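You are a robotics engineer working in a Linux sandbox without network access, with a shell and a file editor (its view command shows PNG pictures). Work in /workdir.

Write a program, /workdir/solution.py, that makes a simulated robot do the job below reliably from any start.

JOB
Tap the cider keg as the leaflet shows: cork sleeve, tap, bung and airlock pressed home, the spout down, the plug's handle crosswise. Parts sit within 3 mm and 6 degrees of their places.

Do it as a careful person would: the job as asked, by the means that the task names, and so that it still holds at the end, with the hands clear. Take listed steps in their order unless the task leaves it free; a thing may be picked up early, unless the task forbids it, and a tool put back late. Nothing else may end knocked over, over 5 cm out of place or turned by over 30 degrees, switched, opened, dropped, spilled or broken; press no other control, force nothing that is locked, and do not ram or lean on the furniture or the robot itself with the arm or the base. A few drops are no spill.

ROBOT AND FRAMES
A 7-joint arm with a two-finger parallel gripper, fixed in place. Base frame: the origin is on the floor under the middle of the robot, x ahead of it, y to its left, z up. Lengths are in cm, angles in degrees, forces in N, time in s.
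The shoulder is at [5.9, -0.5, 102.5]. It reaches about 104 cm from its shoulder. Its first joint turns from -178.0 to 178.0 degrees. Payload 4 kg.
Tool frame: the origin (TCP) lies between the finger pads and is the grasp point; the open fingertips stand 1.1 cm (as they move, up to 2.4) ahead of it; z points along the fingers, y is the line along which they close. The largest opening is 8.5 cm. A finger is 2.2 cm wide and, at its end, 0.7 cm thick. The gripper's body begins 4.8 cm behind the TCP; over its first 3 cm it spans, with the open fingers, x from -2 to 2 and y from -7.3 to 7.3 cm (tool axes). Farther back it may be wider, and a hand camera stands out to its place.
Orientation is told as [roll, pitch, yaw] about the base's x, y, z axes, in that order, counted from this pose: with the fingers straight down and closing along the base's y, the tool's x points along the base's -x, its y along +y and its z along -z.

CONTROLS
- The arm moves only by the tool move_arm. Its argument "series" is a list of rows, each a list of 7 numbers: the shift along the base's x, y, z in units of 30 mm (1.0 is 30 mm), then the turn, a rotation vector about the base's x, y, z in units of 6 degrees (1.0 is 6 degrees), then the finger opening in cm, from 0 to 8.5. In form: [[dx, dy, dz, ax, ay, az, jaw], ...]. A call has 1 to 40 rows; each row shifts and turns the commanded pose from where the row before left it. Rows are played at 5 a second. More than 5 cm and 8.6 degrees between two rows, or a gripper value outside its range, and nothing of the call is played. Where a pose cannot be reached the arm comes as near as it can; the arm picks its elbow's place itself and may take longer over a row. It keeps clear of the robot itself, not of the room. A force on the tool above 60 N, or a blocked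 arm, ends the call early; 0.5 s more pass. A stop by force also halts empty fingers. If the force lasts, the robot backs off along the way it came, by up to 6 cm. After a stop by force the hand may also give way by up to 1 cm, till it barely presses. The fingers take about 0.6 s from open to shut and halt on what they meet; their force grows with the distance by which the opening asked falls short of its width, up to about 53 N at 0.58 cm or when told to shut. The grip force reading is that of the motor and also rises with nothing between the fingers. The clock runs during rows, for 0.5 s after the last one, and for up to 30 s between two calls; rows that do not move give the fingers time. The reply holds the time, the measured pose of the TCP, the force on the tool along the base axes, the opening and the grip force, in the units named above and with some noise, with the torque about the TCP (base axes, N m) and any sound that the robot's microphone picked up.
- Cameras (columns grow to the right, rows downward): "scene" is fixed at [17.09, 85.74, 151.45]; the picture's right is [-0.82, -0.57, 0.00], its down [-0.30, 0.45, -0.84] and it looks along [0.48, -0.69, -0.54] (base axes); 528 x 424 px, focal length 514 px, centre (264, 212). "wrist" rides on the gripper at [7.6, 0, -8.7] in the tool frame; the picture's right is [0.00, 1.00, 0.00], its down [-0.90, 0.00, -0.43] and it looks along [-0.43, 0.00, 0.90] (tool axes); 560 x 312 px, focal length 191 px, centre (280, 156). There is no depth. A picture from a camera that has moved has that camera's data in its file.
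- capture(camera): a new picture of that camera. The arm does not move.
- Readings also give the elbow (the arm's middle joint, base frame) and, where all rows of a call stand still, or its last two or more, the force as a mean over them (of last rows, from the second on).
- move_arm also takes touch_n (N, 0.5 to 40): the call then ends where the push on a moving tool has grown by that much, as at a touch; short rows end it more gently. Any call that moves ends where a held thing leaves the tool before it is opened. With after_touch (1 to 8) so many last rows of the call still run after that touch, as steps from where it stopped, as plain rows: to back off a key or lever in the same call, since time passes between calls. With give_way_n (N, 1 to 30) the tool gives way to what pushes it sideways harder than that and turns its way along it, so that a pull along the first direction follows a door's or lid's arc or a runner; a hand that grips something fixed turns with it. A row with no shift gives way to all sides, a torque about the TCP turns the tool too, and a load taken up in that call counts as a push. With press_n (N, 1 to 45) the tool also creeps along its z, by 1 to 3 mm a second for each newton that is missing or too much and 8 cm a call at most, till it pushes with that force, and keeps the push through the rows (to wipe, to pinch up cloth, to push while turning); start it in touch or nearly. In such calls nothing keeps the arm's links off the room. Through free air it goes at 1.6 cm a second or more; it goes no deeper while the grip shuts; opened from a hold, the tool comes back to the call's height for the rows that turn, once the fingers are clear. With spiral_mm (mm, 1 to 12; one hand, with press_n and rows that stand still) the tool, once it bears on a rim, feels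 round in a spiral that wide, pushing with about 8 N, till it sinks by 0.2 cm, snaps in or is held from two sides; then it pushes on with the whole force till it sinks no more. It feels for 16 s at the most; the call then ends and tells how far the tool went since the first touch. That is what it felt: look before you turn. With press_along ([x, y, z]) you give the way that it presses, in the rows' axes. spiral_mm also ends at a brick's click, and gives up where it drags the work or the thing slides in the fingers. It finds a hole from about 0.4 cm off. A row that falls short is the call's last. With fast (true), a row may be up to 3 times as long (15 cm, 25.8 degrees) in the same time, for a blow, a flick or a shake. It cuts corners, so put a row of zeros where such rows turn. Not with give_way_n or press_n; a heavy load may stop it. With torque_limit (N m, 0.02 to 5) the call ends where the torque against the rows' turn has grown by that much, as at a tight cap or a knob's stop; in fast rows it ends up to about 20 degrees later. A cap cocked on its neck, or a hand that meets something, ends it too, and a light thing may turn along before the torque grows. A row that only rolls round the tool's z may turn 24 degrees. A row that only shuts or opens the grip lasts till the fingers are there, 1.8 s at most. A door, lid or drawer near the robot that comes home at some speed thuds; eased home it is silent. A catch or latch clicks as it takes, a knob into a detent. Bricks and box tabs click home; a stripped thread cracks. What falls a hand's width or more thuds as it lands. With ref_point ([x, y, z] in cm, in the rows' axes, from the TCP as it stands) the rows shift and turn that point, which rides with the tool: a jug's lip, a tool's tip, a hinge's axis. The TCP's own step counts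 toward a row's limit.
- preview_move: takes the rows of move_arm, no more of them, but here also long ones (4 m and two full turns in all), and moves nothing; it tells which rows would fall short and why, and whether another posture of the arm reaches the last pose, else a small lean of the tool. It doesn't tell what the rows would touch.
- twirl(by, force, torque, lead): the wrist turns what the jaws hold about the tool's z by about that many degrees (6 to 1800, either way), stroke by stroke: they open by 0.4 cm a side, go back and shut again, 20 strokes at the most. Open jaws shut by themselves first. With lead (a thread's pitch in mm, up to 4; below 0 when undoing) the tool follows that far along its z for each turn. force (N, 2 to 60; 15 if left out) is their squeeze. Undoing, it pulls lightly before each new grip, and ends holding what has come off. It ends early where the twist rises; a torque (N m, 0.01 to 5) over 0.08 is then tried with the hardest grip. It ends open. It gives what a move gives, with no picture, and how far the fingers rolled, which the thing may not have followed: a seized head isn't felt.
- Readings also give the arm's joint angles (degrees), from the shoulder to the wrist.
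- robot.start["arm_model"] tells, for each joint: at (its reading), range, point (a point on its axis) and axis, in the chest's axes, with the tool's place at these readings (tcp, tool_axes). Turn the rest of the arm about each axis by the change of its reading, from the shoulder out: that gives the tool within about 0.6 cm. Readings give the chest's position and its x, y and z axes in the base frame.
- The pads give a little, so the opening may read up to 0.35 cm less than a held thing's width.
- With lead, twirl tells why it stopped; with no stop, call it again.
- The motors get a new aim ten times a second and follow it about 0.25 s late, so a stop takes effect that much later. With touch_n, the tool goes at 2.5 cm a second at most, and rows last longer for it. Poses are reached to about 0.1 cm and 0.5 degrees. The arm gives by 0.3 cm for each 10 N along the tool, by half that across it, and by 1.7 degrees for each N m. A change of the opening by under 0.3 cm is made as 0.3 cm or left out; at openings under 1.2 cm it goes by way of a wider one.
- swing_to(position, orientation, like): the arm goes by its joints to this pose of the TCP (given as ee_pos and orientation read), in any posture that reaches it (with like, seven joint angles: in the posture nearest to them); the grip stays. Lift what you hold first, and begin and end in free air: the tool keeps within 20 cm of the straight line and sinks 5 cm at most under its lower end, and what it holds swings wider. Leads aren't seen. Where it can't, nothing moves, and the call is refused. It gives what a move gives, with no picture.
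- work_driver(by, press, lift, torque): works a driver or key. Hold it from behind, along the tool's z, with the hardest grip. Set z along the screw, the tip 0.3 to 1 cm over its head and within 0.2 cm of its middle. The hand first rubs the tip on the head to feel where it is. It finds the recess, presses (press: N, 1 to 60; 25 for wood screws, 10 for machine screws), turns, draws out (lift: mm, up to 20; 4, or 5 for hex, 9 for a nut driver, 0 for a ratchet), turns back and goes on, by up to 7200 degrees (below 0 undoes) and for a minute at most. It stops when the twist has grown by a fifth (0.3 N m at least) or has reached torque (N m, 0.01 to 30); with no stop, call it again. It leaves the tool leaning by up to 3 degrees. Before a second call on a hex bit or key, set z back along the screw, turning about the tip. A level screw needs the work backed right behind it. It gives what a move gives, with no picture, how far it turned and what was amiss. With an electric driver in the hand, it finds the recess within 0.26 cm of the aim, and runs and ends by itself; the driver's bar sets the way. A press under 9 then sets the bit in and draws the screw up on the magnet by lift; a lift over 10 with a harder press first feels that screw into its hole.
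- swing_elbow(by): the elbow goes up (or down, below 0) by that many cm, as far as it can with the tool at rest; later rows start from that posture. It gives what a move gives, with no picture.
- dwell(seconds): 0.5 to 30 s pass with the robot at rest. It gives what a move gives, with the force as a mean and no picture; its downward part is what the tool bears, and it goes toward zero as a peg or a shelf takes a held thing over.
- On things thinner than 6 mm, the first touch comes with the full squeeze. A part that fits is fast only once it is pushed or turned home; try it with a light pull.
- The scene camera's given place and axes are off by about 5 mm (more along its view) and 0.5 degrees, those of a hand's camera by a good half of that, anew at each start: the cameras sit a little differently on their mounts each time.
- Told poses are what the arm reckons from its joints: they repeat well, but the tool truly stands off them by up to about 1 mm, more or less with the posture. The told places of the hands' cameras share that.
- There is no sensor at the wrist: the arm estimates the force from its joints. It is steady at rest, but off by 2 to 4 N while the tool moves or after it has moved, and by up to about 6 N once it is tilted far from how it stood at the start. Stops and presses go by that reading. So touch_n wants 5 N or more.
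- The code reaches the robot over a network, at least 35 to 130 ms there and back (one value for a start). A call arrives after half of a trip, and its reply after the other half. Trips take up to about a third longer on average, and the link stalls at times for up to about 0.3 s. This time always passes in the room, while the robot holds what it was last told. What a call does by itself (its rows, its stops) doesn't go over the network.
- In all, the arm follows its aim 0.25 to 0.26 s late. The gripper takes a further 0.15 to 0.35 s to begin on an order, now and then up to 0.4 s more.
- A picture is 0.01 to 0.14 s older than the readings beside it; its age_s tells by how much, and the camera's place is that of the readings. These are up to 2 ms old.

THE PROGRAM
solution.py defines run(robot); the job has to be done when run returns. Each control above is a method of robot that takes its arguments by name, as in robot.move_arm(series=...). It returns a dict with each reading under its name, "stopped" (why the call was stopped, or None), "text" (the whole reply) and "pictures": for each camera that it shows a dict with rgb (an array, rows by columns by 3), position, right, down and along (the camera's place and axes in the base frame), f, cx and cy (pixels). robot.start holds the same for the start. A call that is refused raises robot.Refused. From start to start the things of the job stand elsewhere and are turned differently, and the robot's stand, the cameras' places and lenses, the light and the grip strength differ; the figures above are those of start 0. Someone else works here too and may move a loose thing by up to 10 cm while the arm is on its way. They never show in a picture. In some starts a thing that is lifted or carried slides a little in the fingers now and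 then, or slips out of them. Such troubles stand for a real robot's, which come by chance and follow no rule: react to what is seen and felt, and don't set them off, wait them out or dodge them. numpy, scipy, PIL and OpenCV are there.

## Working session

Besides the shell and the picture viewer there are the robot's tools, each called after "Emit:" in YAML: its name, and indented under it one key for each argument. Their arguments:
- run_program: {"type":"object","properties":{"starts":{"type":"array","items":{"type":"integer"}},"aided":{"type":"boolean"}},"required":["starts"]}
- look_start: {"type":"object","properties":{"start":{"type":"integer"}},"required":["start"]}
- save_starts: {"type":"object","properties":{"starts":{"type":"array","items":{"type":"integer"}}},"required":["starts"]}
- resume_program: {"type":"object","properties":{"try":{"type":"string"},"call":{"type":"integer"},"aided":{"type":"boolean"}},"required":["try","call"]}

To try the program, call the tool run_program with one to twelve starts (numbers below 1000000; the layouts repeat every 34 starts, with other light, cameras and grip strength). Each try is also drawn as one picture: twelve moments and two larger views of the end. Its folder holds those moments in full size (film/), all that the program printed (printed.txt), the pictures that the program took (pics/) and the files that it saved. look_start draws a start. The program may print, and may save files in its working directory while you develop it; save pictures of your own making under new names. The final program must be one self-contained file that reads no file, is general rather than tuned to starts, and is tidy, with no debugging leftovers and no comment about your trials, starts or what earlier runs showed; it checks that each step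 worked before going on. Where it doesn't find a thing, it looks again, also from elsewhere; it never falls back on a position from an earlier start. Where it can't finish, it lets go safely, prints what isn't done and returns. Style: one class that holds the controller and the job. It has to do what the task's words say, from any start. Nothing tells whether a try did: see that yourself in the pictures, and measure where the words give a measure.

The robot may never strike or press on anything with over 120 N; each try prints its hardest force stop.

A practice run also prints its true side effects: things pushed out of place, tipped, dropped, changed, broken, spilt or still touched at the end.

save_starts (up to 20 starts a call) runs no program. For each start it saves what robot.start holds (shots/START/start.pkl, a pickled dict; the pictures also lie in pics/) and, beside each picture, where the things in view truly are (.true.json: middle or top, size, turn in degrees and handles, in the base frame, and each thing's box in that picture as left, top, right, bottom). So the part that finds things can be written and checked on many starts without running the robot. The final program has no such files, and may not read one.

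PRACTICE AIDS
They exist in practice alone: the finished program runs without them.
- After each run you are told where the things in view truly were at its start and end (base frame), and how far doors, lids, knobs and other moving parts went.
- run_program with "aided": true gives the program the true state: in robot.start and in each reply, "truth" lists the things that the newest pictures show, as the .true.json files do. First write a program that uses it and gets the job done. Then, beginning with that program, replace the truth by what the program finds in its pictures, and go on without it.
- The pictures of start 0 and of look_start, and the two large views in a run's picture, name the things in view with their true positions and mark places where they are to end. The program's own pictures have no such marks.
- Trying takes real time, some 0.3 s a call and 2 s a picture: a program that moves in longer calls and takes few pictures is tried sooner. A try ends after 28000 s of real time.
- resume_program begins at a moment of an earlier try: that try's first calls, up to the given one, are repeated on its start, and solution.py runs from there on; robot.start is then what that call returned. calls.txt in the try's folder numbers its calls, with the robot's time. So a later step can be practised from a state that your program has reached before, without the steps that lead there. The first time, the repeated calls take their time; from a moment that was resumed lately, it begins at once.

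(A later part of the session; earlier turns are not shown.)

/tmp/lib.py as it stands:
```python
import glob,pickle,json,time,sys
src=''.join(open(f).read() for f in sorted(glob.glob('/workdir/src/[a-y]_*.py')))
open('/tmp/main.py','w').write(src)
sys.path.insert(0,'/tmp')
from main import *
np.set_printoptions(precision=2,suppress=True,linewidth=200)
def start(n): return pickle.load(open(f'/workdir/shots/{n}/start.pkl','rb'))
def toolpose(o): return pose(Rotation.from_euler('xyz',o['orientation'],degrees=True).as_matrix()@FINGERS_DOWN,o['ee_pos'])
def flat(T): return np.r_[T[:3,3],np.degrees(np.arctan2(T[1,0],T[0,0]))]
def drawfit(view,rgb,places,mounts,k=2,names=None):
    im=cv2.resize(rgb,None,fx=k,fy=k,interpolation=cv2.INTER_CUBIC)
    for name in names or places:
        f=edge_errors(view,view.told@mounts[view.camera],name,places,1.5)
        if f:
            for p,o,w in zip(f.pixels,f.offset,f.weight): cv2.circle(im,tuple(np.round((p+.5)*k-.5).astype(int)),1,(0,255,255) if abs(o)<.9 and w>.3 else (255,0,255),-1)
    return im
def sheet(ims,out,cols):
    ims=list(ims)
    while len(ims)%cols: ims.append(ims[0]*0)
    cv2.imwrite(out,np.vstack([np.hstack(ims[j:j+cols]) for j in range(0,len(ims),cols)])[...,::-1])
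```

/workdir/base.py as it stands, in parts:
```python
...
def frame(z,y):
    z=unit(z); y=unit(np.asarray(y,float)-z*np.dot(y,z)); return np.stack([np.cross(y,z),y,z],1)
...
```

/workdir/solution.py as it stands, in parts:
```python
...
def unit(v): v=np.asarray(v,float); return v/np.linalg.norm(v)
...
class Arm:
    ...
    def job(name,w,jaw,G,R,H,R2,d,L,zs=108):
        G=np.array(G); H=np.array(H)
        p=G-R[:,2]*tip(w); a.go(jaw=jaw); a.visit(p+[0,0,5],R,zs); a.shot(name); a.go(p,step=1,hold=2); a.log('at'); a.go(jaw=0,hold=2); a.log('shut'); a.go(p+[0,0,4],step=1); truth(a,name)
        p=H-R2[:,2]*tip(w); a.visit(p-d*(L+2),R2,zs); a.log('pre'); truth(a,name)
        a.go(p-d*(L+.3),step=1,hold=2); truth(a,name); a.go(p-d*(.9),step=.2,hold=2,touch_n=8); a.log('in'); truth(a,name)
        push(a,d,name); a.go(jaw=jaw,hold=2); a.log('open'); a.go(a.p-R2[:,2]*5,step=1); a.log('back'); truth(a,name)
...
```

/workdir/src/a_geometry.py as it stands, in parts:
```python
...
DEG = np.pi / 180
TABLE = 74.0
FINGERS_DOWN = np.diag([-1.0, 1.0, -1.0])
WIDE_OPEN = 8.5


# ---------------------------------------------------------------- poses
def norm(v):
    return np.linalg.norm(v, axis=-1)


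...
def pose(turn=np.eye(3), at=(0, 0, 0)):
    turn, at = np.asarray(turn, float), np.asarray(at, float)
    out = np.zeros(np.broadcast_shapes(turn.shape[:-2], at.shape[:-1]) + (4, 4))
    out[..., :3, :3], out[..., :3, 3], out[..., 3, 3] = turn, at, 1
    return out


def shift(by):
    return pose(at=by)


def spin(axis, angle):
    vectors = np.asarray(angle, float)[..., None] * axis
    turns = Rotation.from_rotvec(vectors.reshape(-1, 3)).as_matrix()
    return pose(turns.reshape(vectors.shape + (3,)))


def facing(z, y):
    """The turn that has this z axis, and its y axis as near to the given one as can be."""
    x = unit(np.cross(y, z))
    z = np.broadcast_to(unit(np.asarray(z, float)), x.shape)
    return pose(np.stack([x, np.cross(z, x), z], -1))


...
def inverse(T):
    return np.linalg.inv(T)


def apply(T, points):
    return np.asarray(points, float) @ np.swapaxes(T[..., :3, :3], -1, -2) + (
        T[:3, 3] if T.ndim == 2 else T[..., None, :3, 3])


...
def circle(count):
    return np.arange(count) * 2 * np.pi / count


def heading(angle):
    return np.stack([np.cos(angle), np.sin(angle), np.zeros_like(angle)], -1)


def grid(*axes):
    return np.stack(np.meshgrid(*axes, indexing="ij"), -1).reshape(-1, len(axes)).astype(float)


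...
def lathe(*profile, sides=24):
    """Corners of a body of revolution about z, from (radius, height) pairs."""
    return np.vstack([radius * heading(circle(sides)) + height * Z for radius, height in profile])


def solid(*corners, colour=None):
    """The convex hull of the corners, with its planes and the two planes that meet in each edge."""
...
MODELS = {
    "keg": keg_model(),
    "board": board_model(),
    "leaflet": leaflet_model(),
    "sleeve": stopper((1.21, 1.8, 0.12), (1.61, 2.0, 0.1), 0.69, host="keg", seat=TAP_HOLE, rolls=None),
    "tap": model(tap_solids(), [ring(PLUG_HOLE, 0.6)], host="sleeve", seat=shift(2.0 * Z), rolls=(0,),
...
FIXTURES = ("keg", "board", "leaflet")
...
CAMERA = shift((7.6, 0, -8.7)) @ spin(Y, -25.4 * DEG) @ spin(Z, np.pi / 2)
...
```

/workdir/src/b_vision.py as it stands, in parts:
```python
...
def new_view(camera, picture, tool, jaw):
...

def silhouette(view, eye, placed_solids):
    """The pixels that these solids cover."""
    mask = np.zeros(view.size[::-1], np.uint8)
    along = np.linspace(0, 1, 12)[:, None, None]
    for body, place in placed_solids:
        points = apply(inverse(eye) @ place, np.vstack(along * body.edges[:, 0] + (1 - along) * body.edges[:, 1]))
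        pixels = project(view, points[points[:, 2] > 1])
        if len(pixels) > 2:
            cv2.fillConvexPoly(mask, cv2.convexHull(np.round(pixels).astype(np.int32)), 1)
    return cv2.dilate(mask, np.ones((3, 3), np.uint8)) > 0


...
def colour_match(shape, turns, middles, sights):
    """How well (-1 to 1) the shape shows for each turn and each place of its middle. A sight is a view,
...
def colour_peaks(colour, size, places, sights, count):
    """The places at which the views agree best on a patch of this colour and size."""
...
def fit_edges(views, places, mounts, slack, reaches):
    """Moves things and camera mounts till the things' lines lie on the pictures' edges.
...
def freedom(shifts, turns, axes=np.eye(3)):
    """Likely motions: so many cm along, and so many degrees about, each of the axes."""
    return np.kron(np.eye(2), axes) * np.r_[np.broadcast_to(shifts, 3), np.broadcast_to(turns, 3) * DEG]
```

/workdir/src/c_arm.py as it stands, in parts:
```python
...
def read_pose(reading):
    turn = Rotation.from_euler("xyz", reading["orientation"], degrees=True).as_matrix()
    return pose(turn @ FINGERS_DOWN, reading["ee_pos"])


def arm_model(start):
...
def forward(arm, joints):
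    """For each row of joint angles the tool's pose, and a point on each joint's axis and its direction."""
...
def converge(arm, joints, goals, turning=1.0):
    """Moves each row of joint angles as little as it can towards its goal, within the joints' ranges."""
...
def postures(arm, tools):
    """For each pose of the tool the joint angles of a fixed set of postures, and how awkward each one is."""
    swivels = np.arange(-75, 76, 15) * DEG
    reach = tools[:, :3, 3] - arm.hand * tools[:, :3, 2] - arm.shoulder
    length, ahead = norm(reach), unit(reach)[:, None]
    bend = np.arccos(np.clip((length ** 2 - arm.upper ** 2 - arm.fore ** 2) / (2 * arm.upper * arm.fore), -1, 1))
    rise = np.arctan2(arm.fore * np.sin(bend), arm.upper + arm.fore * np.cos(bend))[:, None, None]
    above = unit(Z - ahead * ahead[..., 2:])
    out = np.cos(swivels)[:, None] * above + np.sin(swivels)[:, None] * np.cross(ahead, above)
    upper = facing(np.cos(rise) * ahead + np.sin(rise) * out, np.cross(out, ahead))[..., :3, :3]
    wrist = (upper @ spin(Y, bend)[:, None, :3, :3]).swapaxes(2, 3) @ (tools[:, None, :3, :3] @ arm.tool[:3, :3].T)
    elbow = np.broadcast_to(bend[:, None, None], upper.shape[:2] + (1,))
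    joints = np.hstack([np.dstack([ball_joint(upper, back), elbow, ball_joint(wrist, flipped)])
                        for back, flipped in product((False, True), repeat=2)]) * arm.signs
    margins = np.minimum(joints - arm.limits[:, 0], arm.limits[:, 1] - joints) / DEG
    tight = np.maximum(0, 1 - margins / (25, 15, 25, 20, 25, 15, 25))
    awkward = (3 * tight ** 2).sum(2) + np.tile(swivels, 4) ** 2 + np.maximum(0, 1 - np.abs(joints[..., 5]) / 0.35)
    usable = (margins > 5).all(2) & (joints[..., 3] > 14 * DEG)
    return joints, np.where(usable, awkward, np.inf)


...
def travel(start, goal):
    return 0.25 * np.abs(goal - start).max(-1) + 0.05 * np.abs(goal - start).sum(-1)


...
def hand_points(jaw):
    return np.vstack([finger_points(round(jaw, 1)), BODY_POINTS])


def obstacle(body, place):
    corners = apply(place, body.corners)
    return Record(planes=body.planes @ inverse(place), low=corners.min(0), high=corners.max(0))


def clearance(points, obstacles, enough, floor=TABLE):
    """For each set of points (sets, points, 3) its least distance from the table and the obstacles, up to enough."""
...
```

View /tmp/o.png

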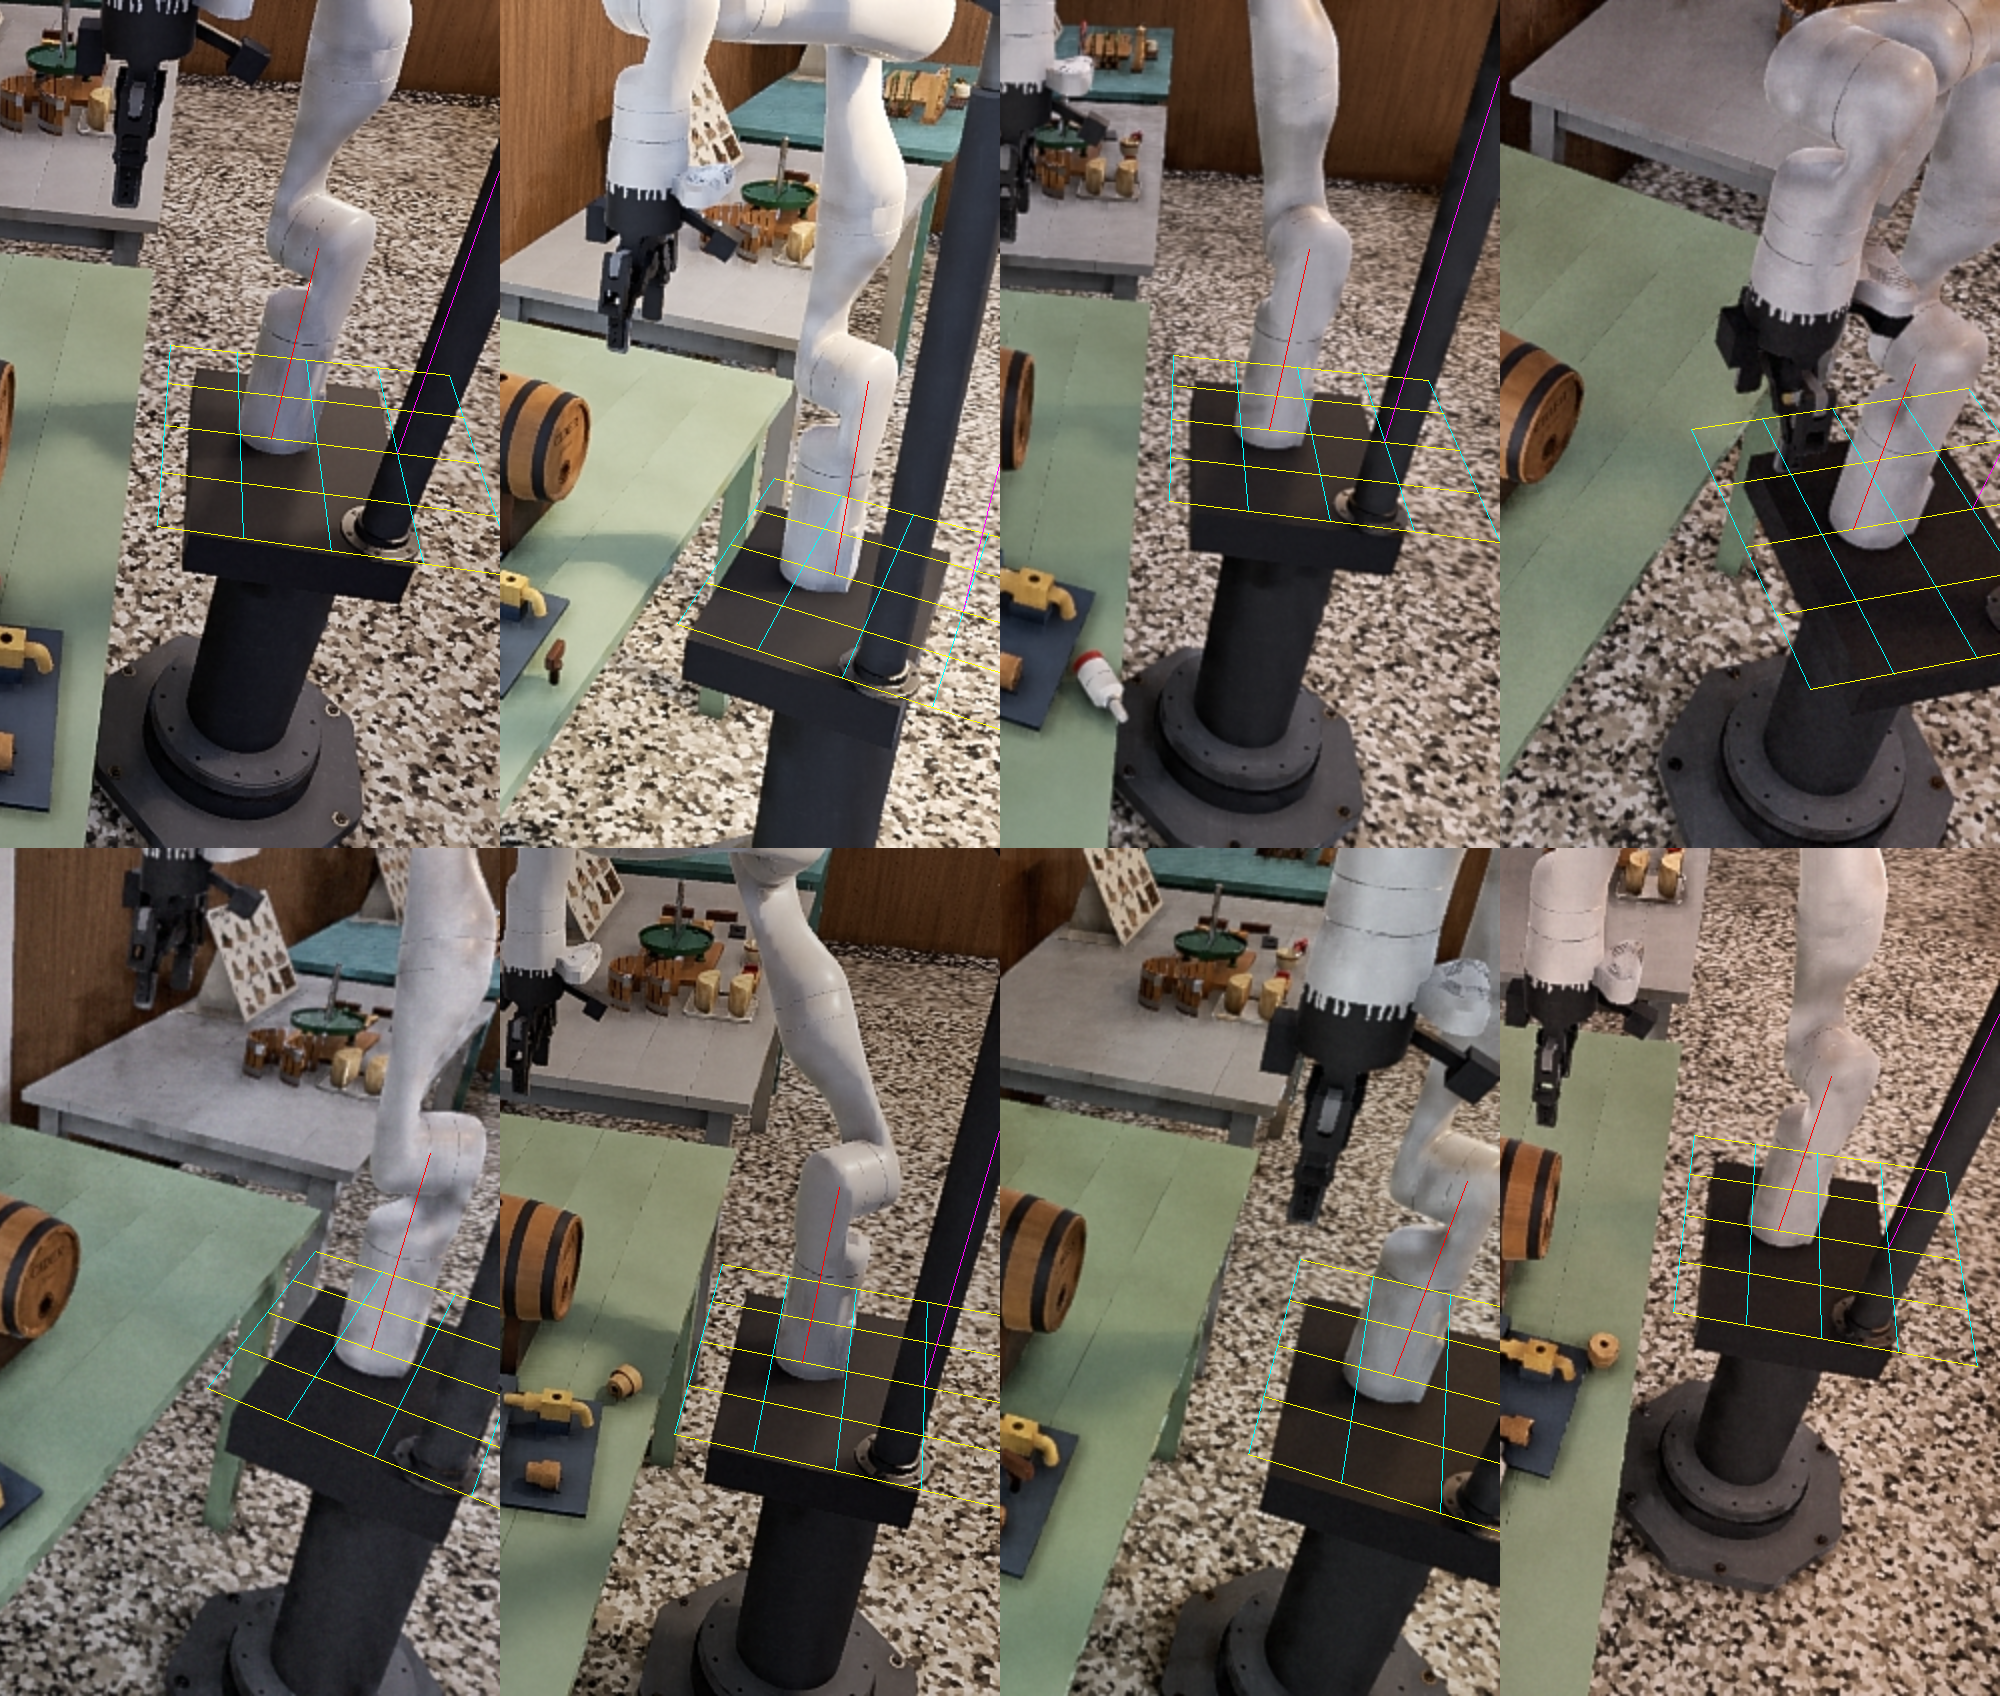

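```bash
cd /workdir && python3 - <<'EOF'
s=open('src/c_arm.py').read()
s=s.replace('''    usable = (margins > 5).all(2) & (joints[..., 3] > 14 * DEG)
''','''    from_mast = norm(arm.shoulder[:2] + arm.upper * upper[..., :2, 2] - MAST)
    usable = (margins > 5).all(2) & (joints[..., 3] > 14 * DEG) & np.tile(from_mast > 15, 4)
''')
open('src/c_arm.py','w').write(s)
s=open('src/a_geometry.py').read()
s=s.replace("WIDE_OPEN = 8.5\n","WIDE_OPEN = 8.5\nMAST = np.array([-6.0, 18.0])\n")
open('src/a_geometry.py','w').write(s)
EOF
cat > src/e_class.py <<'EOF'


class KegTapper:
    """The controller and the job. A step that fails raises RuntimeError, and is tried again after a new look."""

    def __init__(self, robot):
        self.robot = robot
        self.arm = arm_model(robot.start)
        self.stand = [obstacle(solid(lathe((6.5, 60), (6.5, 109), sides=12)), shift(self.arm.shoulder * (1, 1, 0))),
                      obstacle(solid(lathe((4, 60), (4, 200), sides=8)), shift((*MAST, 0)))]
        self.random = np.random.default_rng(0)
        self.mounts = {"scene": np.eye(4), "wrist": np.eye(4)}
        self.places = {}
        self.views = []
        self.seated = []
        self.held = self.in_hand = None
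        self.jaw = robot.start["grip_width"]
        self.read(robot.start)

    # ------------------------------------------------------------ moving

    def read(self, reply):
        self.tool, self.joints = read_pose(reply), np.radians(reply["joint angles"])
        self.width = reply["grip_width"]
        self.force = np.array(reply.get("mean force") or reply["wrist_force"])
        self.heard = str(reply.get("heard") or "")
        if self.held:
            self.places[self.held] = self.tool @ self.in_hand
            self.check_grip()
        return reply["stopped"]

    def check_grip(self):
        pass

    def obstacles(self, without=()):
        return [obstacle(body, place) for name, place in self.places.items() if name not in without
                for body in MODELS[name].bulk]

    def moving_points(self):
        """Points all over the hand and what it holds, in the tool's frame."""
        load = [apply(self.in_hand, MODELS[self.held].skin)] if self.held else []
        return np.vstack([hand_points(self.width)] + load)

    def way_is_clear(self, way, obstacles):
        """Whether straight joint moves through these postures keep clear; nearer the ends they may come closer."""
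        shares = np.linspace(0, 1, 7, endpoint=False)[:, None]
        joints = np.vstack([a + shares * (b - a) for a, b in zip(way, way[1:])] + [way[-1]])
        tools, pivots, _ = forward(self.arm, joints)
        points = apply(tools, self.moving_points())
        gaps = clearance(points, obstacles + self.stand, 2.0)
        needed = np.minimum(*(gaps[end] - 0.15 + 0.15 * norm(points - points[end]).min(1) for end in (0, -1)))
        links = np.concatenate([pivots[:, [3]] + share * (pivots[:, [5]] - pivots[:, [3]])
                                for share in np.linspace(0, 1, 5)], 1)
        return (gaps >= np.minimum(needed, 1.8)).all() and (clearance(links, obstacles + self.stand[1:], 8.0) > 7).all()

    def ways_to(self, goal):
        """Clear chains of postures to the goal, in which the TCP rises, goes straight across and sinks."""
        obstacles = self.obstacles(without=[self.held])
        ends = forward(self.arm, np.array([self.joints, goal]))[0]
        count = 2 + int(np.abs(goal - self.joints).max() / (35 * DEG) + norm(ends[1, :3, 3] - ends[0, :3, 3]) / 25)
        shares = np.linspace(0, 1, count)[:, None]
        even = self.joints + shares * (goal - self.joints)
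        turns = forward(self.arm, even)[0][:, :3, :3]
        for attempt in range(60):
            corners = ends[:, :3, 3] - (attempt >= 8) * self.random.uniform(0, 8, (2, 1)) * ends[:, :3, 2]
            corners += (attempt >= 16) * self.random.normal(0, 5, (2, 3)) * (1, 1, 0)
            corners[:, 2] = np.maximum(corners[:, 2], TABLE + 8 + 5.5 * (attempt % 8))
            spots = corners[0] + shares * (corners[1] - corners[0])
            way = [self.joints]
            for joints in [*converge(self.arm, even, pose(turns, spots), turning=0.1), goal]:
                if np.abs(joints - way[-1]).max() > 1 * DEG:
                    way.append(joints)
            if np.abs(np.diff(way, axis=0)).max(initial=0) < 70 * DEG and self.way_is_clear(way, obstacles):
                yield way[1:]

    def swing(self, tool, joints):
        """Brings the tool through free air to a pose, in the posture nearest to the given joint angles."""
        goal = converge(self.arm, joints[None], tool[None])[0]
        for _ in range(4):
            way = next(self.ways_to(goal), None)
            if way is None:
                break
            try:
                for joints in way:
                    stop = forward(self.arm, joints[None])[0][0]
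                    angles = Rotation.from_matrix(stop[:3, :3] @ FINGERS_DOWN).as_euler("xyz", degrees=True)
                    stopped = self.read(self.robot.swing_to(position=stop[:3, 3].tolist(), orientation=angles.tolist(),
                                                            like=np.degrees(joints).tolist()))
                    if stopped:
                        raise RuntimeError(f"the arm was stopped on its way ({stopped})")
                return
            except self.robot.Refused as refusal:
                print("refused", refusal)
                continue
        raise RuntimeError("there is no clear way for the arm")

    # ------------------------------------------------------------ looking

    def picture(self, camera):
        return new_view(camera, self.robot.capture(camera=camera)["pictures"][camera], self.tool, self.width)

    def look_at(self, spot, azimuth, elevation=65 * DEG, distance=28.0):
        """Takes a picture of a spot with the hand's camera, from as near to this side as the arm can."""
        aside, higher, farther, roll = grid(np.arange(-60, 61, 30) * DEG, np.array([-15, 0, 15]) * DEG,
                                            (0, 7), circle(12)).T
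        sights = -(np.cos(elevation + higher)[:, None] * heading(azimuth + aside) + np.sin(elevation + higher)[:, None] * Z)
        tools = (shift(spot - (distance + farther)[:, None] * sights) @ facing(sights, Z) @ spin(Z, roll)
                 @ spin(X, -12 * DEG) @ inverse(CAMERA))
        joints, costs = postures(self.arm, tools)
        costs += travel(self.joints, joints) + (2 * np.abs(aside) + 2 * np.abs(higher) + 0.1 * farther
                                                + 4 * (1 + tools[:, 2, 2]))[:, None]
        points, obstacles = self.moving_points(), self.obstacles(without=[self.held]) + self.stand
        for k in np.argsort(costs.min(1))[:np.isfinite(costs).any(1).sum()]:
            if clearance(apply(tools[[k]], points), obstacles, 4.0)[0] > 3:
                self.swing(tools[k], joints[k, costs[k].argmin()])
                return self.picture("wrist")
        raise RuntimeError("the camera cannot be brought there")

    def eye(self, view):
        return view.told @ self.mounts[view.camera]

    def sights(self, views, name, spot=None):
        """The views, each with its camera's pose and the pixels in which the named thing could be told at the spot."""
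        sights = []
        for view in views:
            eye = self.eye(view)
            covering = [(body, view.tool) for body in view.hand]
            for other, place in self.places.items():
                for body in MODELS[other].solids if other != name else ():
                    if other != "board" or spot is not None and may_hide(body, place, eye[:3, 3], spot):
                        covering.append((body, place))
            sights.append((view, eye, (~silhouette(view, eye, covering)).astype(np.float32)))
        return sights

    def refine(self, name, place, views, slack, reaches):
        """Fits a thing to the pictures' edges from this pose on; gives the pose and how well it shows there (0 to 1)."""
        places, _, support = fit_edges(views, {**self.places, name: place}, self.mounts, {name: slack}, reaches)
        middle = apply(places[name], [MODELS[name].middle])
        colour = colour_match(MODELS[name], places[name][None], middle, self.sights(views, name, middle[0]))
        return places[name], (support[name] + colour.item()) / 2

    def search_fixture(self, name, views, area):
        """The pose and the sureness of the keg, the board or the leaflet, whose middle lies over the area."""
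        shape = MODELS[name]
        sights = self.sights(views, name)
        offsets = grid(*[np.linspace(-0.45, 0.45, 15) * shape.radius] * 2, (0,))
        guesses = []
        for peak in colour_peaks(shape.solids[0].colour, shape.radius, area + (TABLE + shape.middle[2]) * Z, sights, 20):
            away = np.arctan2(*(peak - self.arm.shoulder)[1::-1])
            turns = spin(Z, circle(24) if name == "board" else away + np.linspace(-80, 80, 17) * DEG)
            scores = colour_match(shape, turns, peak + offsets, sights)
            for k in np.argsort(-scores.max(1))[:5]:
                guesses.append((scores[k].max(), shift(peak + offsets[scores[k].argmax()]) @ turns[k] @ shift(-shape.middle)))
        guesses.sort(key=lambda guess: -guess[0])
        fits = [self.refine(name, place, views, freedom((3, 3, 0), (0, 0, 15)), (10, 7, 5, 3, 2)) for _, place in guesses[:8]]
        return max(fits, key=lambda fit: fit[1], default=(None, 0))
EOF
cat >> src/b_vision.py <<'EOF'
EOF
python3 - <<'EOF'
s=open('/workdir/src/b_vision.py').read()
s=s.replace('''def silhouette(view''','''def may_hide(body, place, eye, spot):
    """Whether a solid lies on the eye's side of a spot."""
    planes = body.planes @ inverse(place)
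    parting = planes[(planes @ np.r_[spot, 1]).argmax()]
    return parting @ np.r_[eye, 1] < 0


def silhouette(view''')
open('/workdir/src/b_vision.py','w').write(s)
EOF
cat > /tmp/t_scene.py <<'EOF'
from lib import *
ims=[]
for n in range(34):
    s=start(n); t0=time.time()
    k=KegTapper(Record(start=s))
    v=new_view('scene',s['pictures']['scene'],k.tool,8.5); w=new_view('wrist',s['pictures']['wrist'],k.tool,8.5)
    area=grid(np.arange(-20,110,1.5),np.arange(-100,100,1.5),[0]); d=norm(area[:,:2]-[6,0]); area=area[(d>28)&(d<110)&(area[:,0]>10)]
    out=[]
    for name in FIXTURES:
        T,q=k.search_fixture(name,[v,w] if len(sys.argv)>1 else [v],area); k.places[name]=T
        out.append(f"{name} {flat(T)} {q:.2f}")
    print(n,'%.1f'%(time.time()-t0),' | '.join(out))
    ims.append(cv2.resize(drawfit(v,s['pictures']['scene']['rgb'],k.places,k.mounts,1),(330,265),interpolation=cv2.INTER_AREA))
sheet(ims,'/tmp/o.png',6)
EOF
cd /tmp && export OMP_NUM_THREADS=1 OPENBLAS_NUM_THREADS=1; time python3 t_scene.py
```

```text
0 1.1 keg [67.98 -0.85 74.   -0.53] 0.71 | board [52.61 20.64 74.   -0.09] 0.71 | leaflet [81.75 38.48 74.    6.31] 0.62
1 1.1 keg [49.19 14.16 74.    0.11] 0.72 | board [36.73 40.03 74.   -5.18] 0.71 | leaflet [67.35 55.23 74.    4.91] 0.64
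2 1.2 keg [49.72 21.61 74.   -0.26] 0.70 | board [36.38 49.11 74.    3.63] 0.67 | leaflet [66.2  40.83 74.   -2.5 ] 0.55
3 1.0 keg [53.83  7.78 74.   -0.79] 0.72 | board [42.47 31.27 74.    2.74] 0.67 | leaflet [67.59 31.09 74.   19.31] 0.44
4 1.1 keg [58.53 19.48 74.   -0.76] 0.69 | board [56.61 48.12 74.   22.9 ] 0.65 | leaflet [ 78.33  57.01  74.   -13.21] 0.62
5 1.1 keg [48.58 29.08 74.   -0.59] 0.71 | board [35.95 55.65 74.   -6.5 ] 0.66 | leaflet [59.23 50.61 74.   12.56] 0.48
6 1.1 keg [65.23 25.38 74.   45.24] 0.74 | board [43.92 38.31 74.   50.98] 0.66 | leaflet [50.09 62.57 74.   31.85] 0.57
7 1.1 keg [49.83 12.44 74.    0.04] 0.74 | board [37.88 40.03 74.   -5.46] 0.66 | leaflet [64.71 35.93 74.   -3.73] 0.56
8 1.1 keg [51.41  9.28 74.    0.64] 0.72 | board [40.89 33.6  74.    5.5 ] 0.43 | leaflet [70.03 50.07 74.    9.43] 0.47
9 1.0 keg [58.32  8.48 74.   -0.54] 0.73 | board [48.76 32.79 74.   -2.96] 0.64 | leaflet [78.08 40.44 74.   12.65] 0.63
10 1.0 keg [70.71  6.2  74.   43.81] 0.65 | board [46.17 16.59 74.   44.76] 0.61 | leaflet [63.56 46.28 74.   48.83] 0.55
11 1.0 keg [47.55 13.29 74.   -1.08] 0.71 | board [40.22 36.54 74.    7.93] 0.66 | leaflet [ 62.89  59.46  74.   -16.92] 0.43
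12 1.0 keg [47.82 24.94 74.   -1.09] 0.69 | board [37.76 49.48 74.    0.29] 0.58 | leaflet [59.68 64.49 74.   17.75] 0.54
13 1.0 keg [49.71 17.41 74.    0.45] 0.70 | board [39.18 39.29 74.   -5.71] 0.65 | leaflet [ 65.78  63.09  74.   -18.83] 0.66
14 1.0 keg [72.   20.17 74.   45.11] 0.69 | board [45.38 30.64 74.   39.61] 0.63 | leaflet [68.95 57.8  74.   45.29] 0.52
15 0.9 keg [ 63.93 -28.15  74.    -0.12] 0.74 | board [50.98 -2.54 74.   -2.82] 0.65 | leaflet [80.1   6.5  74.    0.39] 0.51
16 1.0 keg [56.44 26.9  74.   -0.24] 0.70 | board [48.21 51.33 74.    5.19] 0.71 | leaflet [ 75.01  56.56  74.   -17.36] 0.66
17 1.0 keg [53.15 12.25 74.   -0.98] 0.74 | board [39.42 35.73 74.   -5.14] 0.62 | leaflet [72.15 50.57 74.   -6.85] 0.57
18 1.0 keg [ 70.05 -11.12  74.    -1.7 ] 0.64 | board [58.45 14.37 74.    0.91] 0.66 | leaflet [92.42 28.79 74.   -1.59] 0.62
19 1.0 keg [49.24 12.35 74.    0.02] 0.74 | board [48.28 41.06 74.    8.41] 0.72 | leaflet [69.72 46.8  74.    1.11] 0.58
20 1.0 keg [49.85 23.4  74.    0.2 ] 0.71 | board [ 37.73  47.62  74.   -10.57] 0.69 | leaflet [ 65.03  45.8   74.   -17.68] 0.53
21 1.0 keg [52.17 17.98 74.    0.48] 0.74 | board [41.55 43.19 74.    0.34] 0.68 | leaflet [76.44 43.53 74.   -0.66] 0.57
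22 1.1 keg [50.07  6.85 74.   -0.11] 0.67 | board [37.48 28.22 74.    2.9 ] 0.67 | leaflet [69.18 23.25 74.   17.16] 0.52
23 1.0 keg [48.87  7.46 74.    0.31] 0.72 | board [36.54 28.74 74.    7.71] 0.69 | leaflet [70.22 47.4  74.   -0.83] 0.60
24 1.0 keg [65.45 -8.66 74.    1.05] 0.71 | board [54.53 16.7  74.    0.34] 0.63 | leaflet [81.08 33.18 74.   -9.17] 0.57
25 1.0 keg [56.51 41.06 74.   45.  ] 0.75 | board [33.47 58.62 74.   45.19] 0.71 | leaflet [41.25 77.75 74.   52.99] 0.57
26 1.1 keg [54.63 18.32 74.    0.21] 0.71 | board [41.8  43.06 74.   -6.69] 0.68 | leaflet [71.11 42.84 74.   10.93] 0.48
27 1.0 keg [72.09  4.77 74.   44.65] 0.72 | board [44.69 16.63 74.   45.93] 0.68 | leaflet [53.35 48.45 74.   33.23] 0.53
28 1.0 keg [ 49.62 -19.3   74.   -44.53] 0.74 | board [ 65.42  -0.59  74.   -49.32] 0.66 | leaflet [ 72.   -16.    74.   -38.24] 0.51
29 1.0 keg [72.09  5.51 74.   45.07] 0.71 | board [54.84 22.85 74.   51.03] 0.72 | leaflet [59.48 42.49 74.   29.98] 0.51
30 1.0 keg [50.5  17.3  74.    0.78] 0.72 | board [37.58 41.29 74.   -7.17] 0.65 | leaflet [ 67.72  45.9   74.   -10.16] 0.65
31 1.0 keg [49.06 17.03 74.    0.83] 0.71 | board [38.23 42.14 74.    0.35] 0.64 | leaflet [65.93 47.03 74.    8.32] 0.48
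32 1.0 keg [55.36 13.62 74.   -0.02] 0.70 | board [45.75 35.58 74.    2.16] 0.61 | leaflet [73.01 44.43 74.    7.55] 0.63
33 1.0 keg [47.95 19.57 74.   -1.04] 0.66 | board [41.66 43.62 74.    0.14] 0.56 | leaflet [62.89 41.78 74.   15.03] 0.41
real	0m35.994s
user	0m36.416s
sys	0m1.577s
```

View /tmp/o.png

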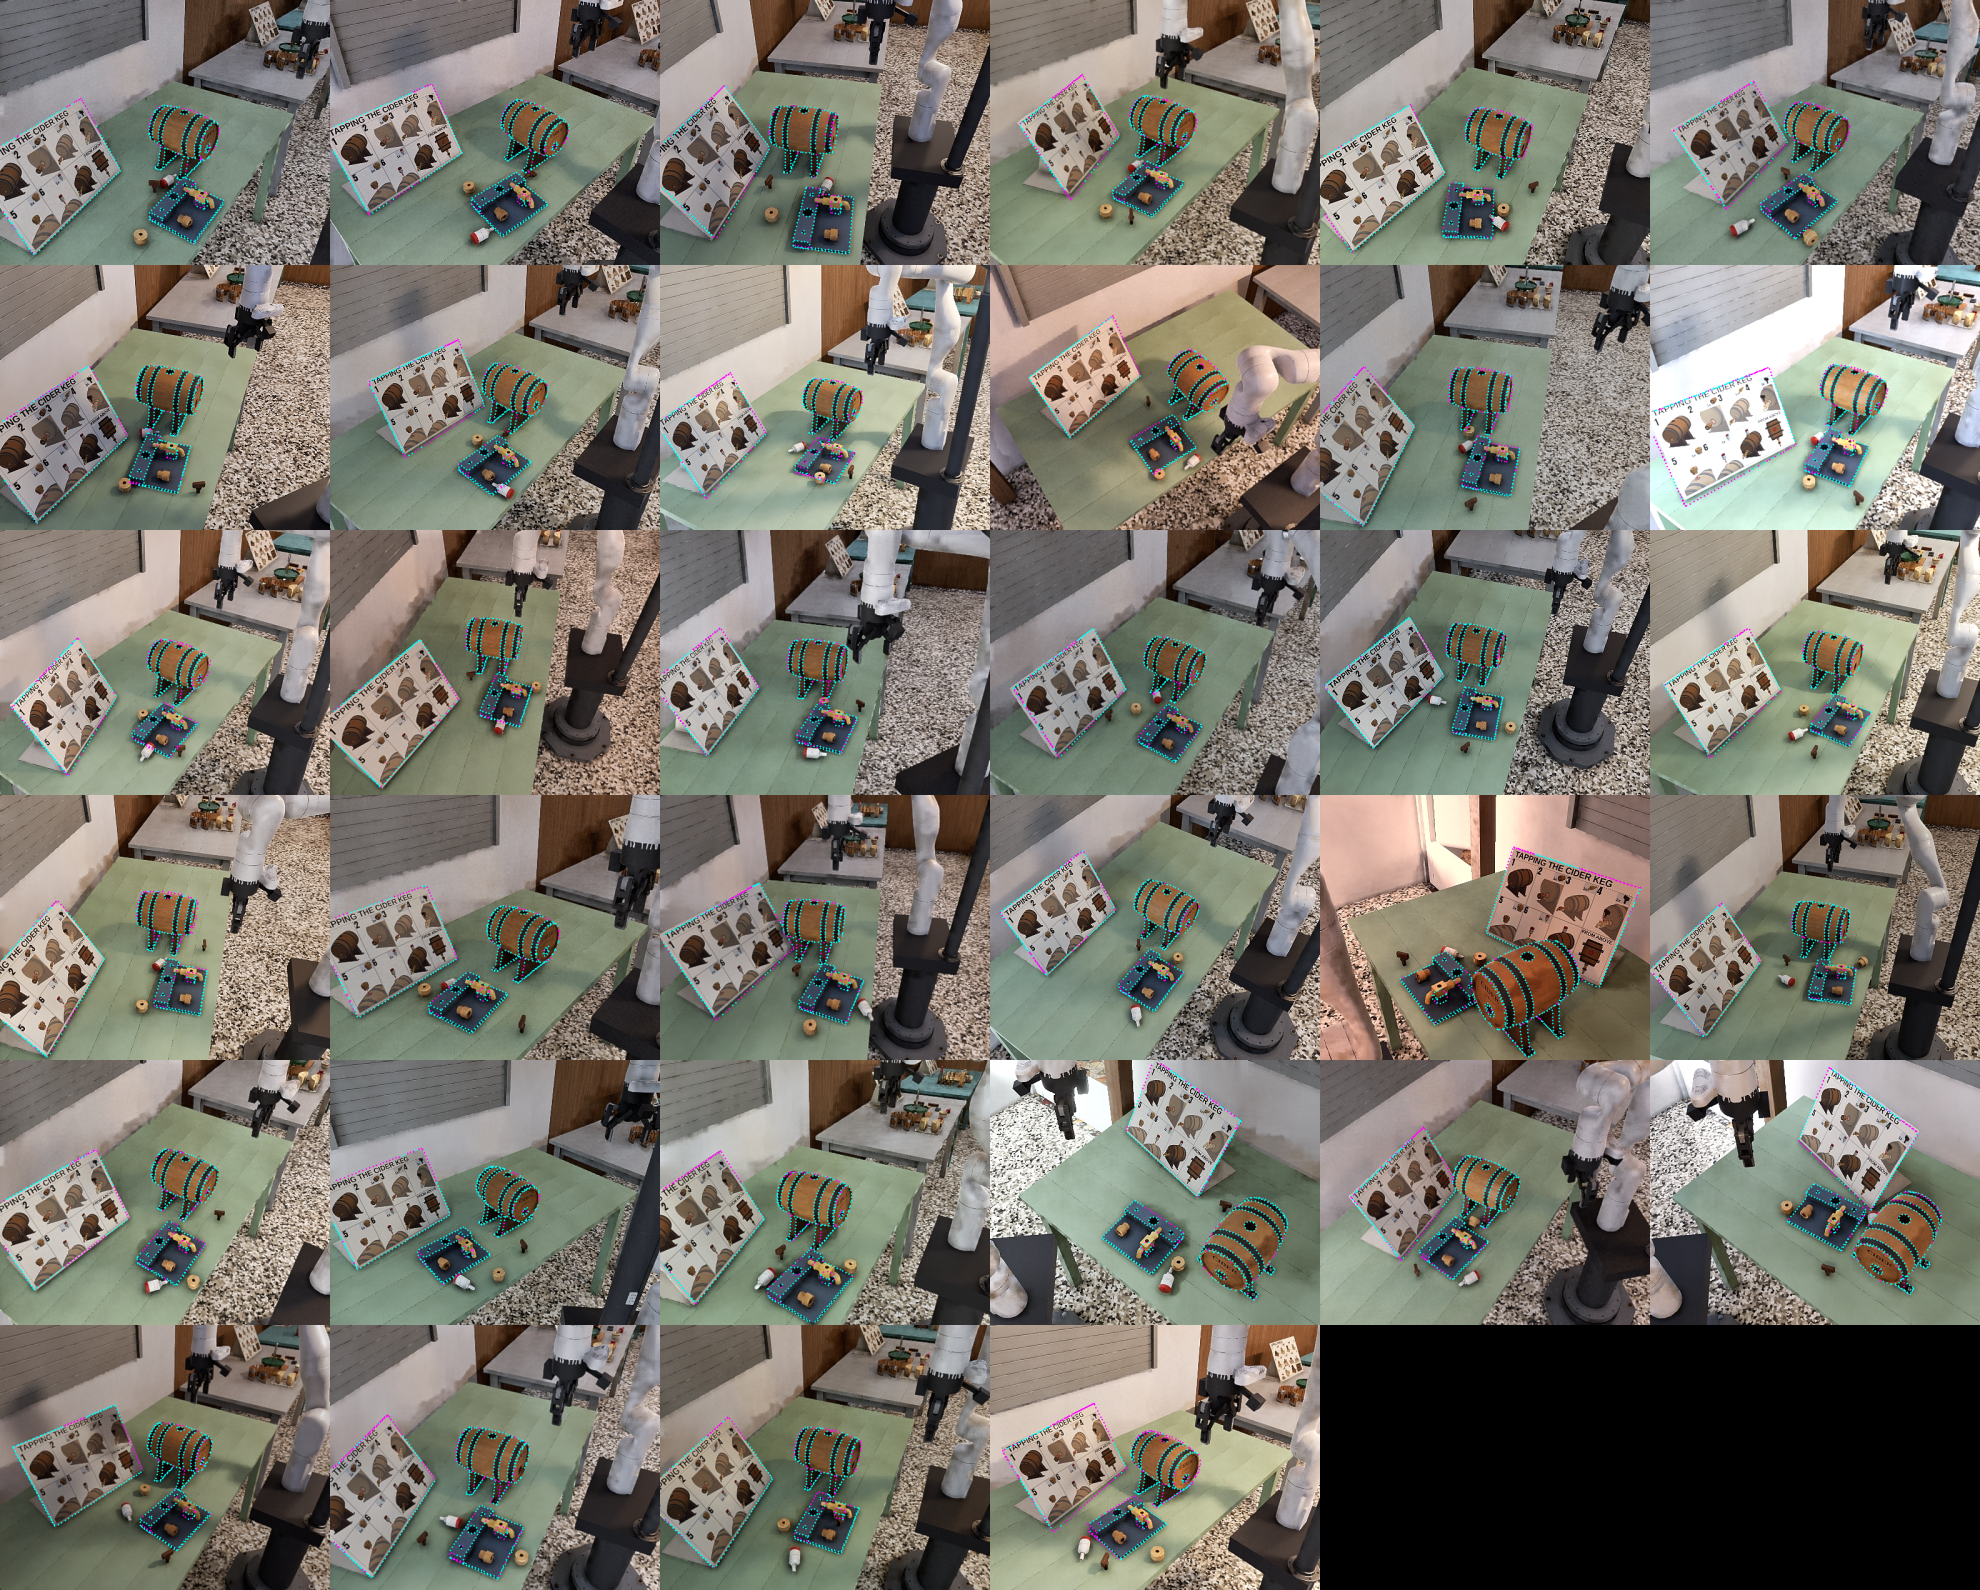

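```bash
cd /workdir && cat > dbg_rec.py <<'EOF'


import pickle, time
RECORD = []
def _picture(self, camera):
    reply = self.robot.capture(camera=camera)
    RECORD.append(dict(camera=camera, picture=dict(reply["pictures"][camera]), tool=self.tool, width=self.width, truth=reply.get("truth"), joints=self.joints))
    return new_view(camera, reply["pictures"][camera], self.tool, self.width)
KegTapper.picture = _picture
def run(robot):
    np.set_printoptions(precision=2, suppress=True, linewidth=200)
    k = KegTapper(robot)
    for c in ("scene", "wrist"):
        RECORD.append(dict(camera=c, picture=dict(robot.start["pictures"][c]), tool=k.tool, width=k.width, truth=robot.start.get("truth"), joints=k.joints))
    v = new_view("scene", robot.start["pictures"]["scene"], k.tool, k.width)
    area = grid(np.arange(10, 110, 1.5), np.arange(-100, 100, 1.5), [0]); d = norm(area[:, :2] - [6, 0]); area = area[(d > 28) & (d < 110)]
    for name in FIXTURES:
        k.places[name], q = k.search_fixture(name, [v], area); print(name, k.places[name][:3, 3], q)
    B, K = k.places["board"], k.places["keg"]
    az = np.arctan2(*(k.arm.shoulder - B[:3, 3])[1::-1]); kaz = np.arctan2(-K[1, 0], -K[0, 0])
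    try:
        for spot, a, el, dist in ((apply(B, (0, 4, 2)), az - 60 * DEG, 65, 28), (apply(B, (6, 0, 2)), az + np.pi, 75, 28), (apply(B, (0, -6, 2)), az + 60 * DEG, 65, 28), (apply(K, (-8, 0, 12)), kaz - 20 * DEG, 45, 24)):
            t0 = time.time()
            k.look_at(spot, a, el * DEG, dist)
            print("look", k.tool[:3, 3], k.tool[:3, 2], np.degrees(k.joints), "%.1f" % (time.time() - t0))
    except RuntimeError as e:
        print("FAILED", e)
    k.picture("scene")
    pickle.dump(dict(start={a: b for a, b in robot.start.items() if a != "pictures"}, shots=RECORD), open("rec.pkl", "wb"))
EOF
cat src/[a-y]_*.py dbg_rec.py > solution.py
```

```text
(no output)
```

Emit:
run_program:
  starts: [34,35,38]
  aided: true

```text
start 34: the program ran to its end; ended at 30 s after 19 calls; force stops 0; side effects: none; picture: runs/009_start34/film.png
truly, at the start (base frame, cm): tap plug middle [67.9, 18.7, 76.5], turned 30.0 degrees; cork sleeve middle [51.5, 25.6, 76.4], turned -90.0 degrees; wooden tap middle [52.3, 15.6, 78.1], turned -90.0 degrees; wooden bung middle [58.7, 37.9, 75.7], turned -142.0 degrees; white airlock middle [66.3, 11.9, 75.6], turned -178.0 degrees
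truly, at the end (base frame, cm): tap plug middle [67.9, 18.7, 76.5], turned 30.0 degrees; wooden tap middle [52.3, 15.6, 78.1], turned -90.0 degrees; wooden bung middle [58.7, 37.9, 75.7], turned -142.0 degrees; white airlock middle [66.3, 11.9, 75.6], turned -178.0 degrees; fittings board middle [53.8, 19.6, 75.7], turned -90.0 degrees
keg [69.11 -1.13 74.  ] 0.715188497871709
board [53.37 20.52 74.  ] 0.7029431805361148
leaflet [82.82 38.67 74.  ] 0.5758032790001701
look [52.29 28.66 94.06] [ 0.11 -0.23 -0.97] [ 39.4  39.1  -0.5  71.7  15.3  73.6 127.1] 2.8
look [63.08 17.08 93.91] [-0.2   0.13 -0.97] [11.3 52.9 -0.6 44.3 -9.2 93.  70.5] 3.5
look [48.22 10.05 93.28] [ 0.23  0.28 -0.93] [  2.   15.9  -0.1 115.7 -26.7  36.9 -21.3] 4.7
look [55.53  0.82 99.59] [ 0.49 -0.18 -0.85] [   8.3   12.2   -2.4  112.1 -148.6  -31.5  -54. ] 7.5

start 35: the program ran to its end; ended at 26 s after 18 calls; force stops 0; side effects: none; picture: runs/009_start35/film.png
truly, at the start (base frame, cm): tap plug middle [41.5, 23.9, 75.0], turned 2.0 degrees; cork sleeve middle [35.3, 45.4, 76.4], turned -96.0 degrees; wooden tap middle [35.1, 35.4, 78.1], turned -96.0 degrees; wooden bung middle [51.3, 44.9, 75.7], turned 152.0 degrees; white airlock middle [33.9, 54.1, 75.6], turned 172.0 degrees; fittings board middle [37.0, 39.2, 75.7], turned -96.0 degrees
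truly, at the end (base frame, cm): tap plug middle [41.5, 23.9, 75.0], turned 2.0 degrees; cork sleeve middle [35.3, 45.4, 76.4], turned -96.0 degrees; wooden tap middle [35.1, 35.4, 78.1], turned -96.0 degrees; wooden bung middle [51.3, 44.9, 75.7], turned 152.0 degrees; white airlock middle [33.9, 54.1, 75.6], turned 172.0 degrees; fittings board middle [37.0, 39.2, 75.7], turned -96.0 degrees
keg [49.8 12.6 74. ] 0.7024949226699533
board [37.23 39.11 74.  ] 0.7025659201666713
leaflet [68.82 54.38 74.  ] 0.5487166022439655
look [35.01 43.51 94.34] [ 0.2  -0.03 -0.98] [ 63.5  31.2   1.4  84.8  11.8  60.8 103.8] 2.7
look [48.07 37.18 93.84] [-0.25  0.02 -0.97] [36.5 47.6  0.7 55.3 -9.7 88.2 75.2] 2.3
look [34.16 26.69 93.25] [ 0.08  0.36 -0.93] [ 30.7  10.3  -0.1 123.8 -28.9  34.3 -19.5] 4.9
look [36.17 14.52 99.58] [ 0.49 -0.18 -0.85] [ 43.4  -0.4  -9.3 126.5  39.7  50.8  82.8] 5.8

start 38: the program ran to its end; ended at 6 s after 5 calls; force stops 0; side effects: none; picture: runs/009_start38/film.png
truly, at the start (base frame, cm): tap plug middle [40.4, 29.1, 76.5], turned 51.0 degrees; cork sleeve middle [52.9, 51.7, 76.4], turned -67.0 degrees; wooden tap middle [57.4, 42.7, 78.1], turned -67.0 degrees; wooden bung middle [46.6, 42.6, 75.7], turned -126.0 degrees; white airlock middle [46.6, 47.3, 75.6], turned -104.0 degrees
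truly, at the end (base frame, cm): tap plug middle [40.4, 29.1, 76.5], turned 51.0 degrees; cork sleeve middle [52.9, 51.7, 76.4], turned -67.0 degrees; wooden tap middle [57.4, 42.7, 78.1], turned -67.0 degrees; wooden bung middle [46.6, 42.6, 75.7], turned -126.0 degrees; white airlock middle [46.6, 47.3, 75.6], turned -104.0 degrees; fittings board middle [57.3, 47.0, 75.7], turned -67.0 degrees; leaflet middle [88.6, 53.3, 87.3], turned -103.0 degrees
keg [60.49 18.1  74.  ] 0.7139944361315833
board [58.16 47.24 74.  ] 0.6529989898705683
leaflet [79.78 56.35 74.  ] 0.5614567169637391
look [52.69 49.34 94.02] [ 0.25  0.04 -0.97] [51.  47.9  0.2 54.4 10.5 67.1 79.7] 3.5
FAILED the camera cannot be brought there
```

```bash
cd /workdir; ls runs; cat runs/*start34/printed.txt runs/*start34/calls.txt
```

```text
002_start1
004_start0
005_start0
006_start0
007_start0
008_start0
009_start34
009_start35
009_start38
keg [69.11 -1.13 74.  ] 0.715188497871709
board [53.37 20.52 74.  ] 0.7029431805361148
leaflet [82.82 38.67 74.  ] 0.5758032790001701
look [52.29 28.66 94.06] [ 0.11 -0.23 -0.97] [ 39.4  39.1  -0.5  71.7  15.3  73.6 127.1] 2.8
look [63.08 17.08 93.91] [-0.2   0.13 -0.97] [11.3 52.9 -0.6 44.3 -9.2 93.  70.5] 3.5
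look [48.22 10.05 93.28] [ 0.23  0.28 -0.93] [  2.   15.9  -0.1 115.7 -26.7  36.9 -21.3] 4.7
look [55.53  0.82 99.59] [ 0.49 -0.18 -0.85] [   8.3   12.2   -2.4  112.1 -148.6  -31.5  -54. ] 7.5
1 2.7 s swing_to
2 4.1 s swing_to
3 4.2 s capture
4 6.0 s swing_to
5 7.7 s swing_to
6 9.5 s swing_to
7 9.6 s capture
8 11.4 s swing_to
9 13.3 s swing_to
10 15.2 s swing_to
11 17.2 s swing_to
12 17.3 s capture
13 20.1 s swing_to
14 22.3 s swing_to
15 25.1 s swing_to
16 27.3 s swing_to
17 30.1 s swing_to
18 30.2 s capture
19 30.3 s capture
```

```bash
cd /workdir && python3 - <<'EOF'
s=open('src/e_class.py').read()
i=s.index('    def look_at('); j=s.index('        points, obstacles = self.moving_points()')
s=s[:i]+'''    def look_at(self, spot, side, distance=28.0):
        """Takes a picture of a spot with the hand's camera, from as near to this side of it as the arm can."""
        azimuth, elevation, farther, roll = grid(circle(12), np.arange(20, 90, 13) * DEG, (-4, 0, 7), circle(12)).T
        sides = np.cos(elevation)[:, None] * heading(azimuth) + np.sin(elevation)[:, None] * Z
        tools = (shift(spot + (distance + farther)[:, None] * sides) @ facing(-sides, Z) @ spin(Z, roll)
                 @ spin(X, -12 * DEG) @ inverse(CAMERA))
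        joints, costs = postures(self.arm, tools)
        costs += travel(self.joints, joints) + (6 * norm(sides - unit(side)) + 0.08 * np.abs(farther)
                                                + 4 * (1 + tools[:, 2, 2]))[:, None]
'''+s[j:]
open('src/e_class.py','w').write(s)
s=open('dbg_rec.py').read()
s=s.replace("k.look_at(spot, a, el * DEG, dist)","k.look_at(spot, heading(a) + np.tan(el * DEG) * Z, dist)").replace("az - 60 * DEG, 65","az - 60 * DEG, 60").replace("az + 60 * DEG, 65","az + 60 * DEG, 60").replace("np.pi, 75","np.pi, 70")
open('dbg_rec.py','w').write(s)
EOF
cat src/[a-y]_*.py dbg_rec.py > solution.py
```

```text
(no output)
```

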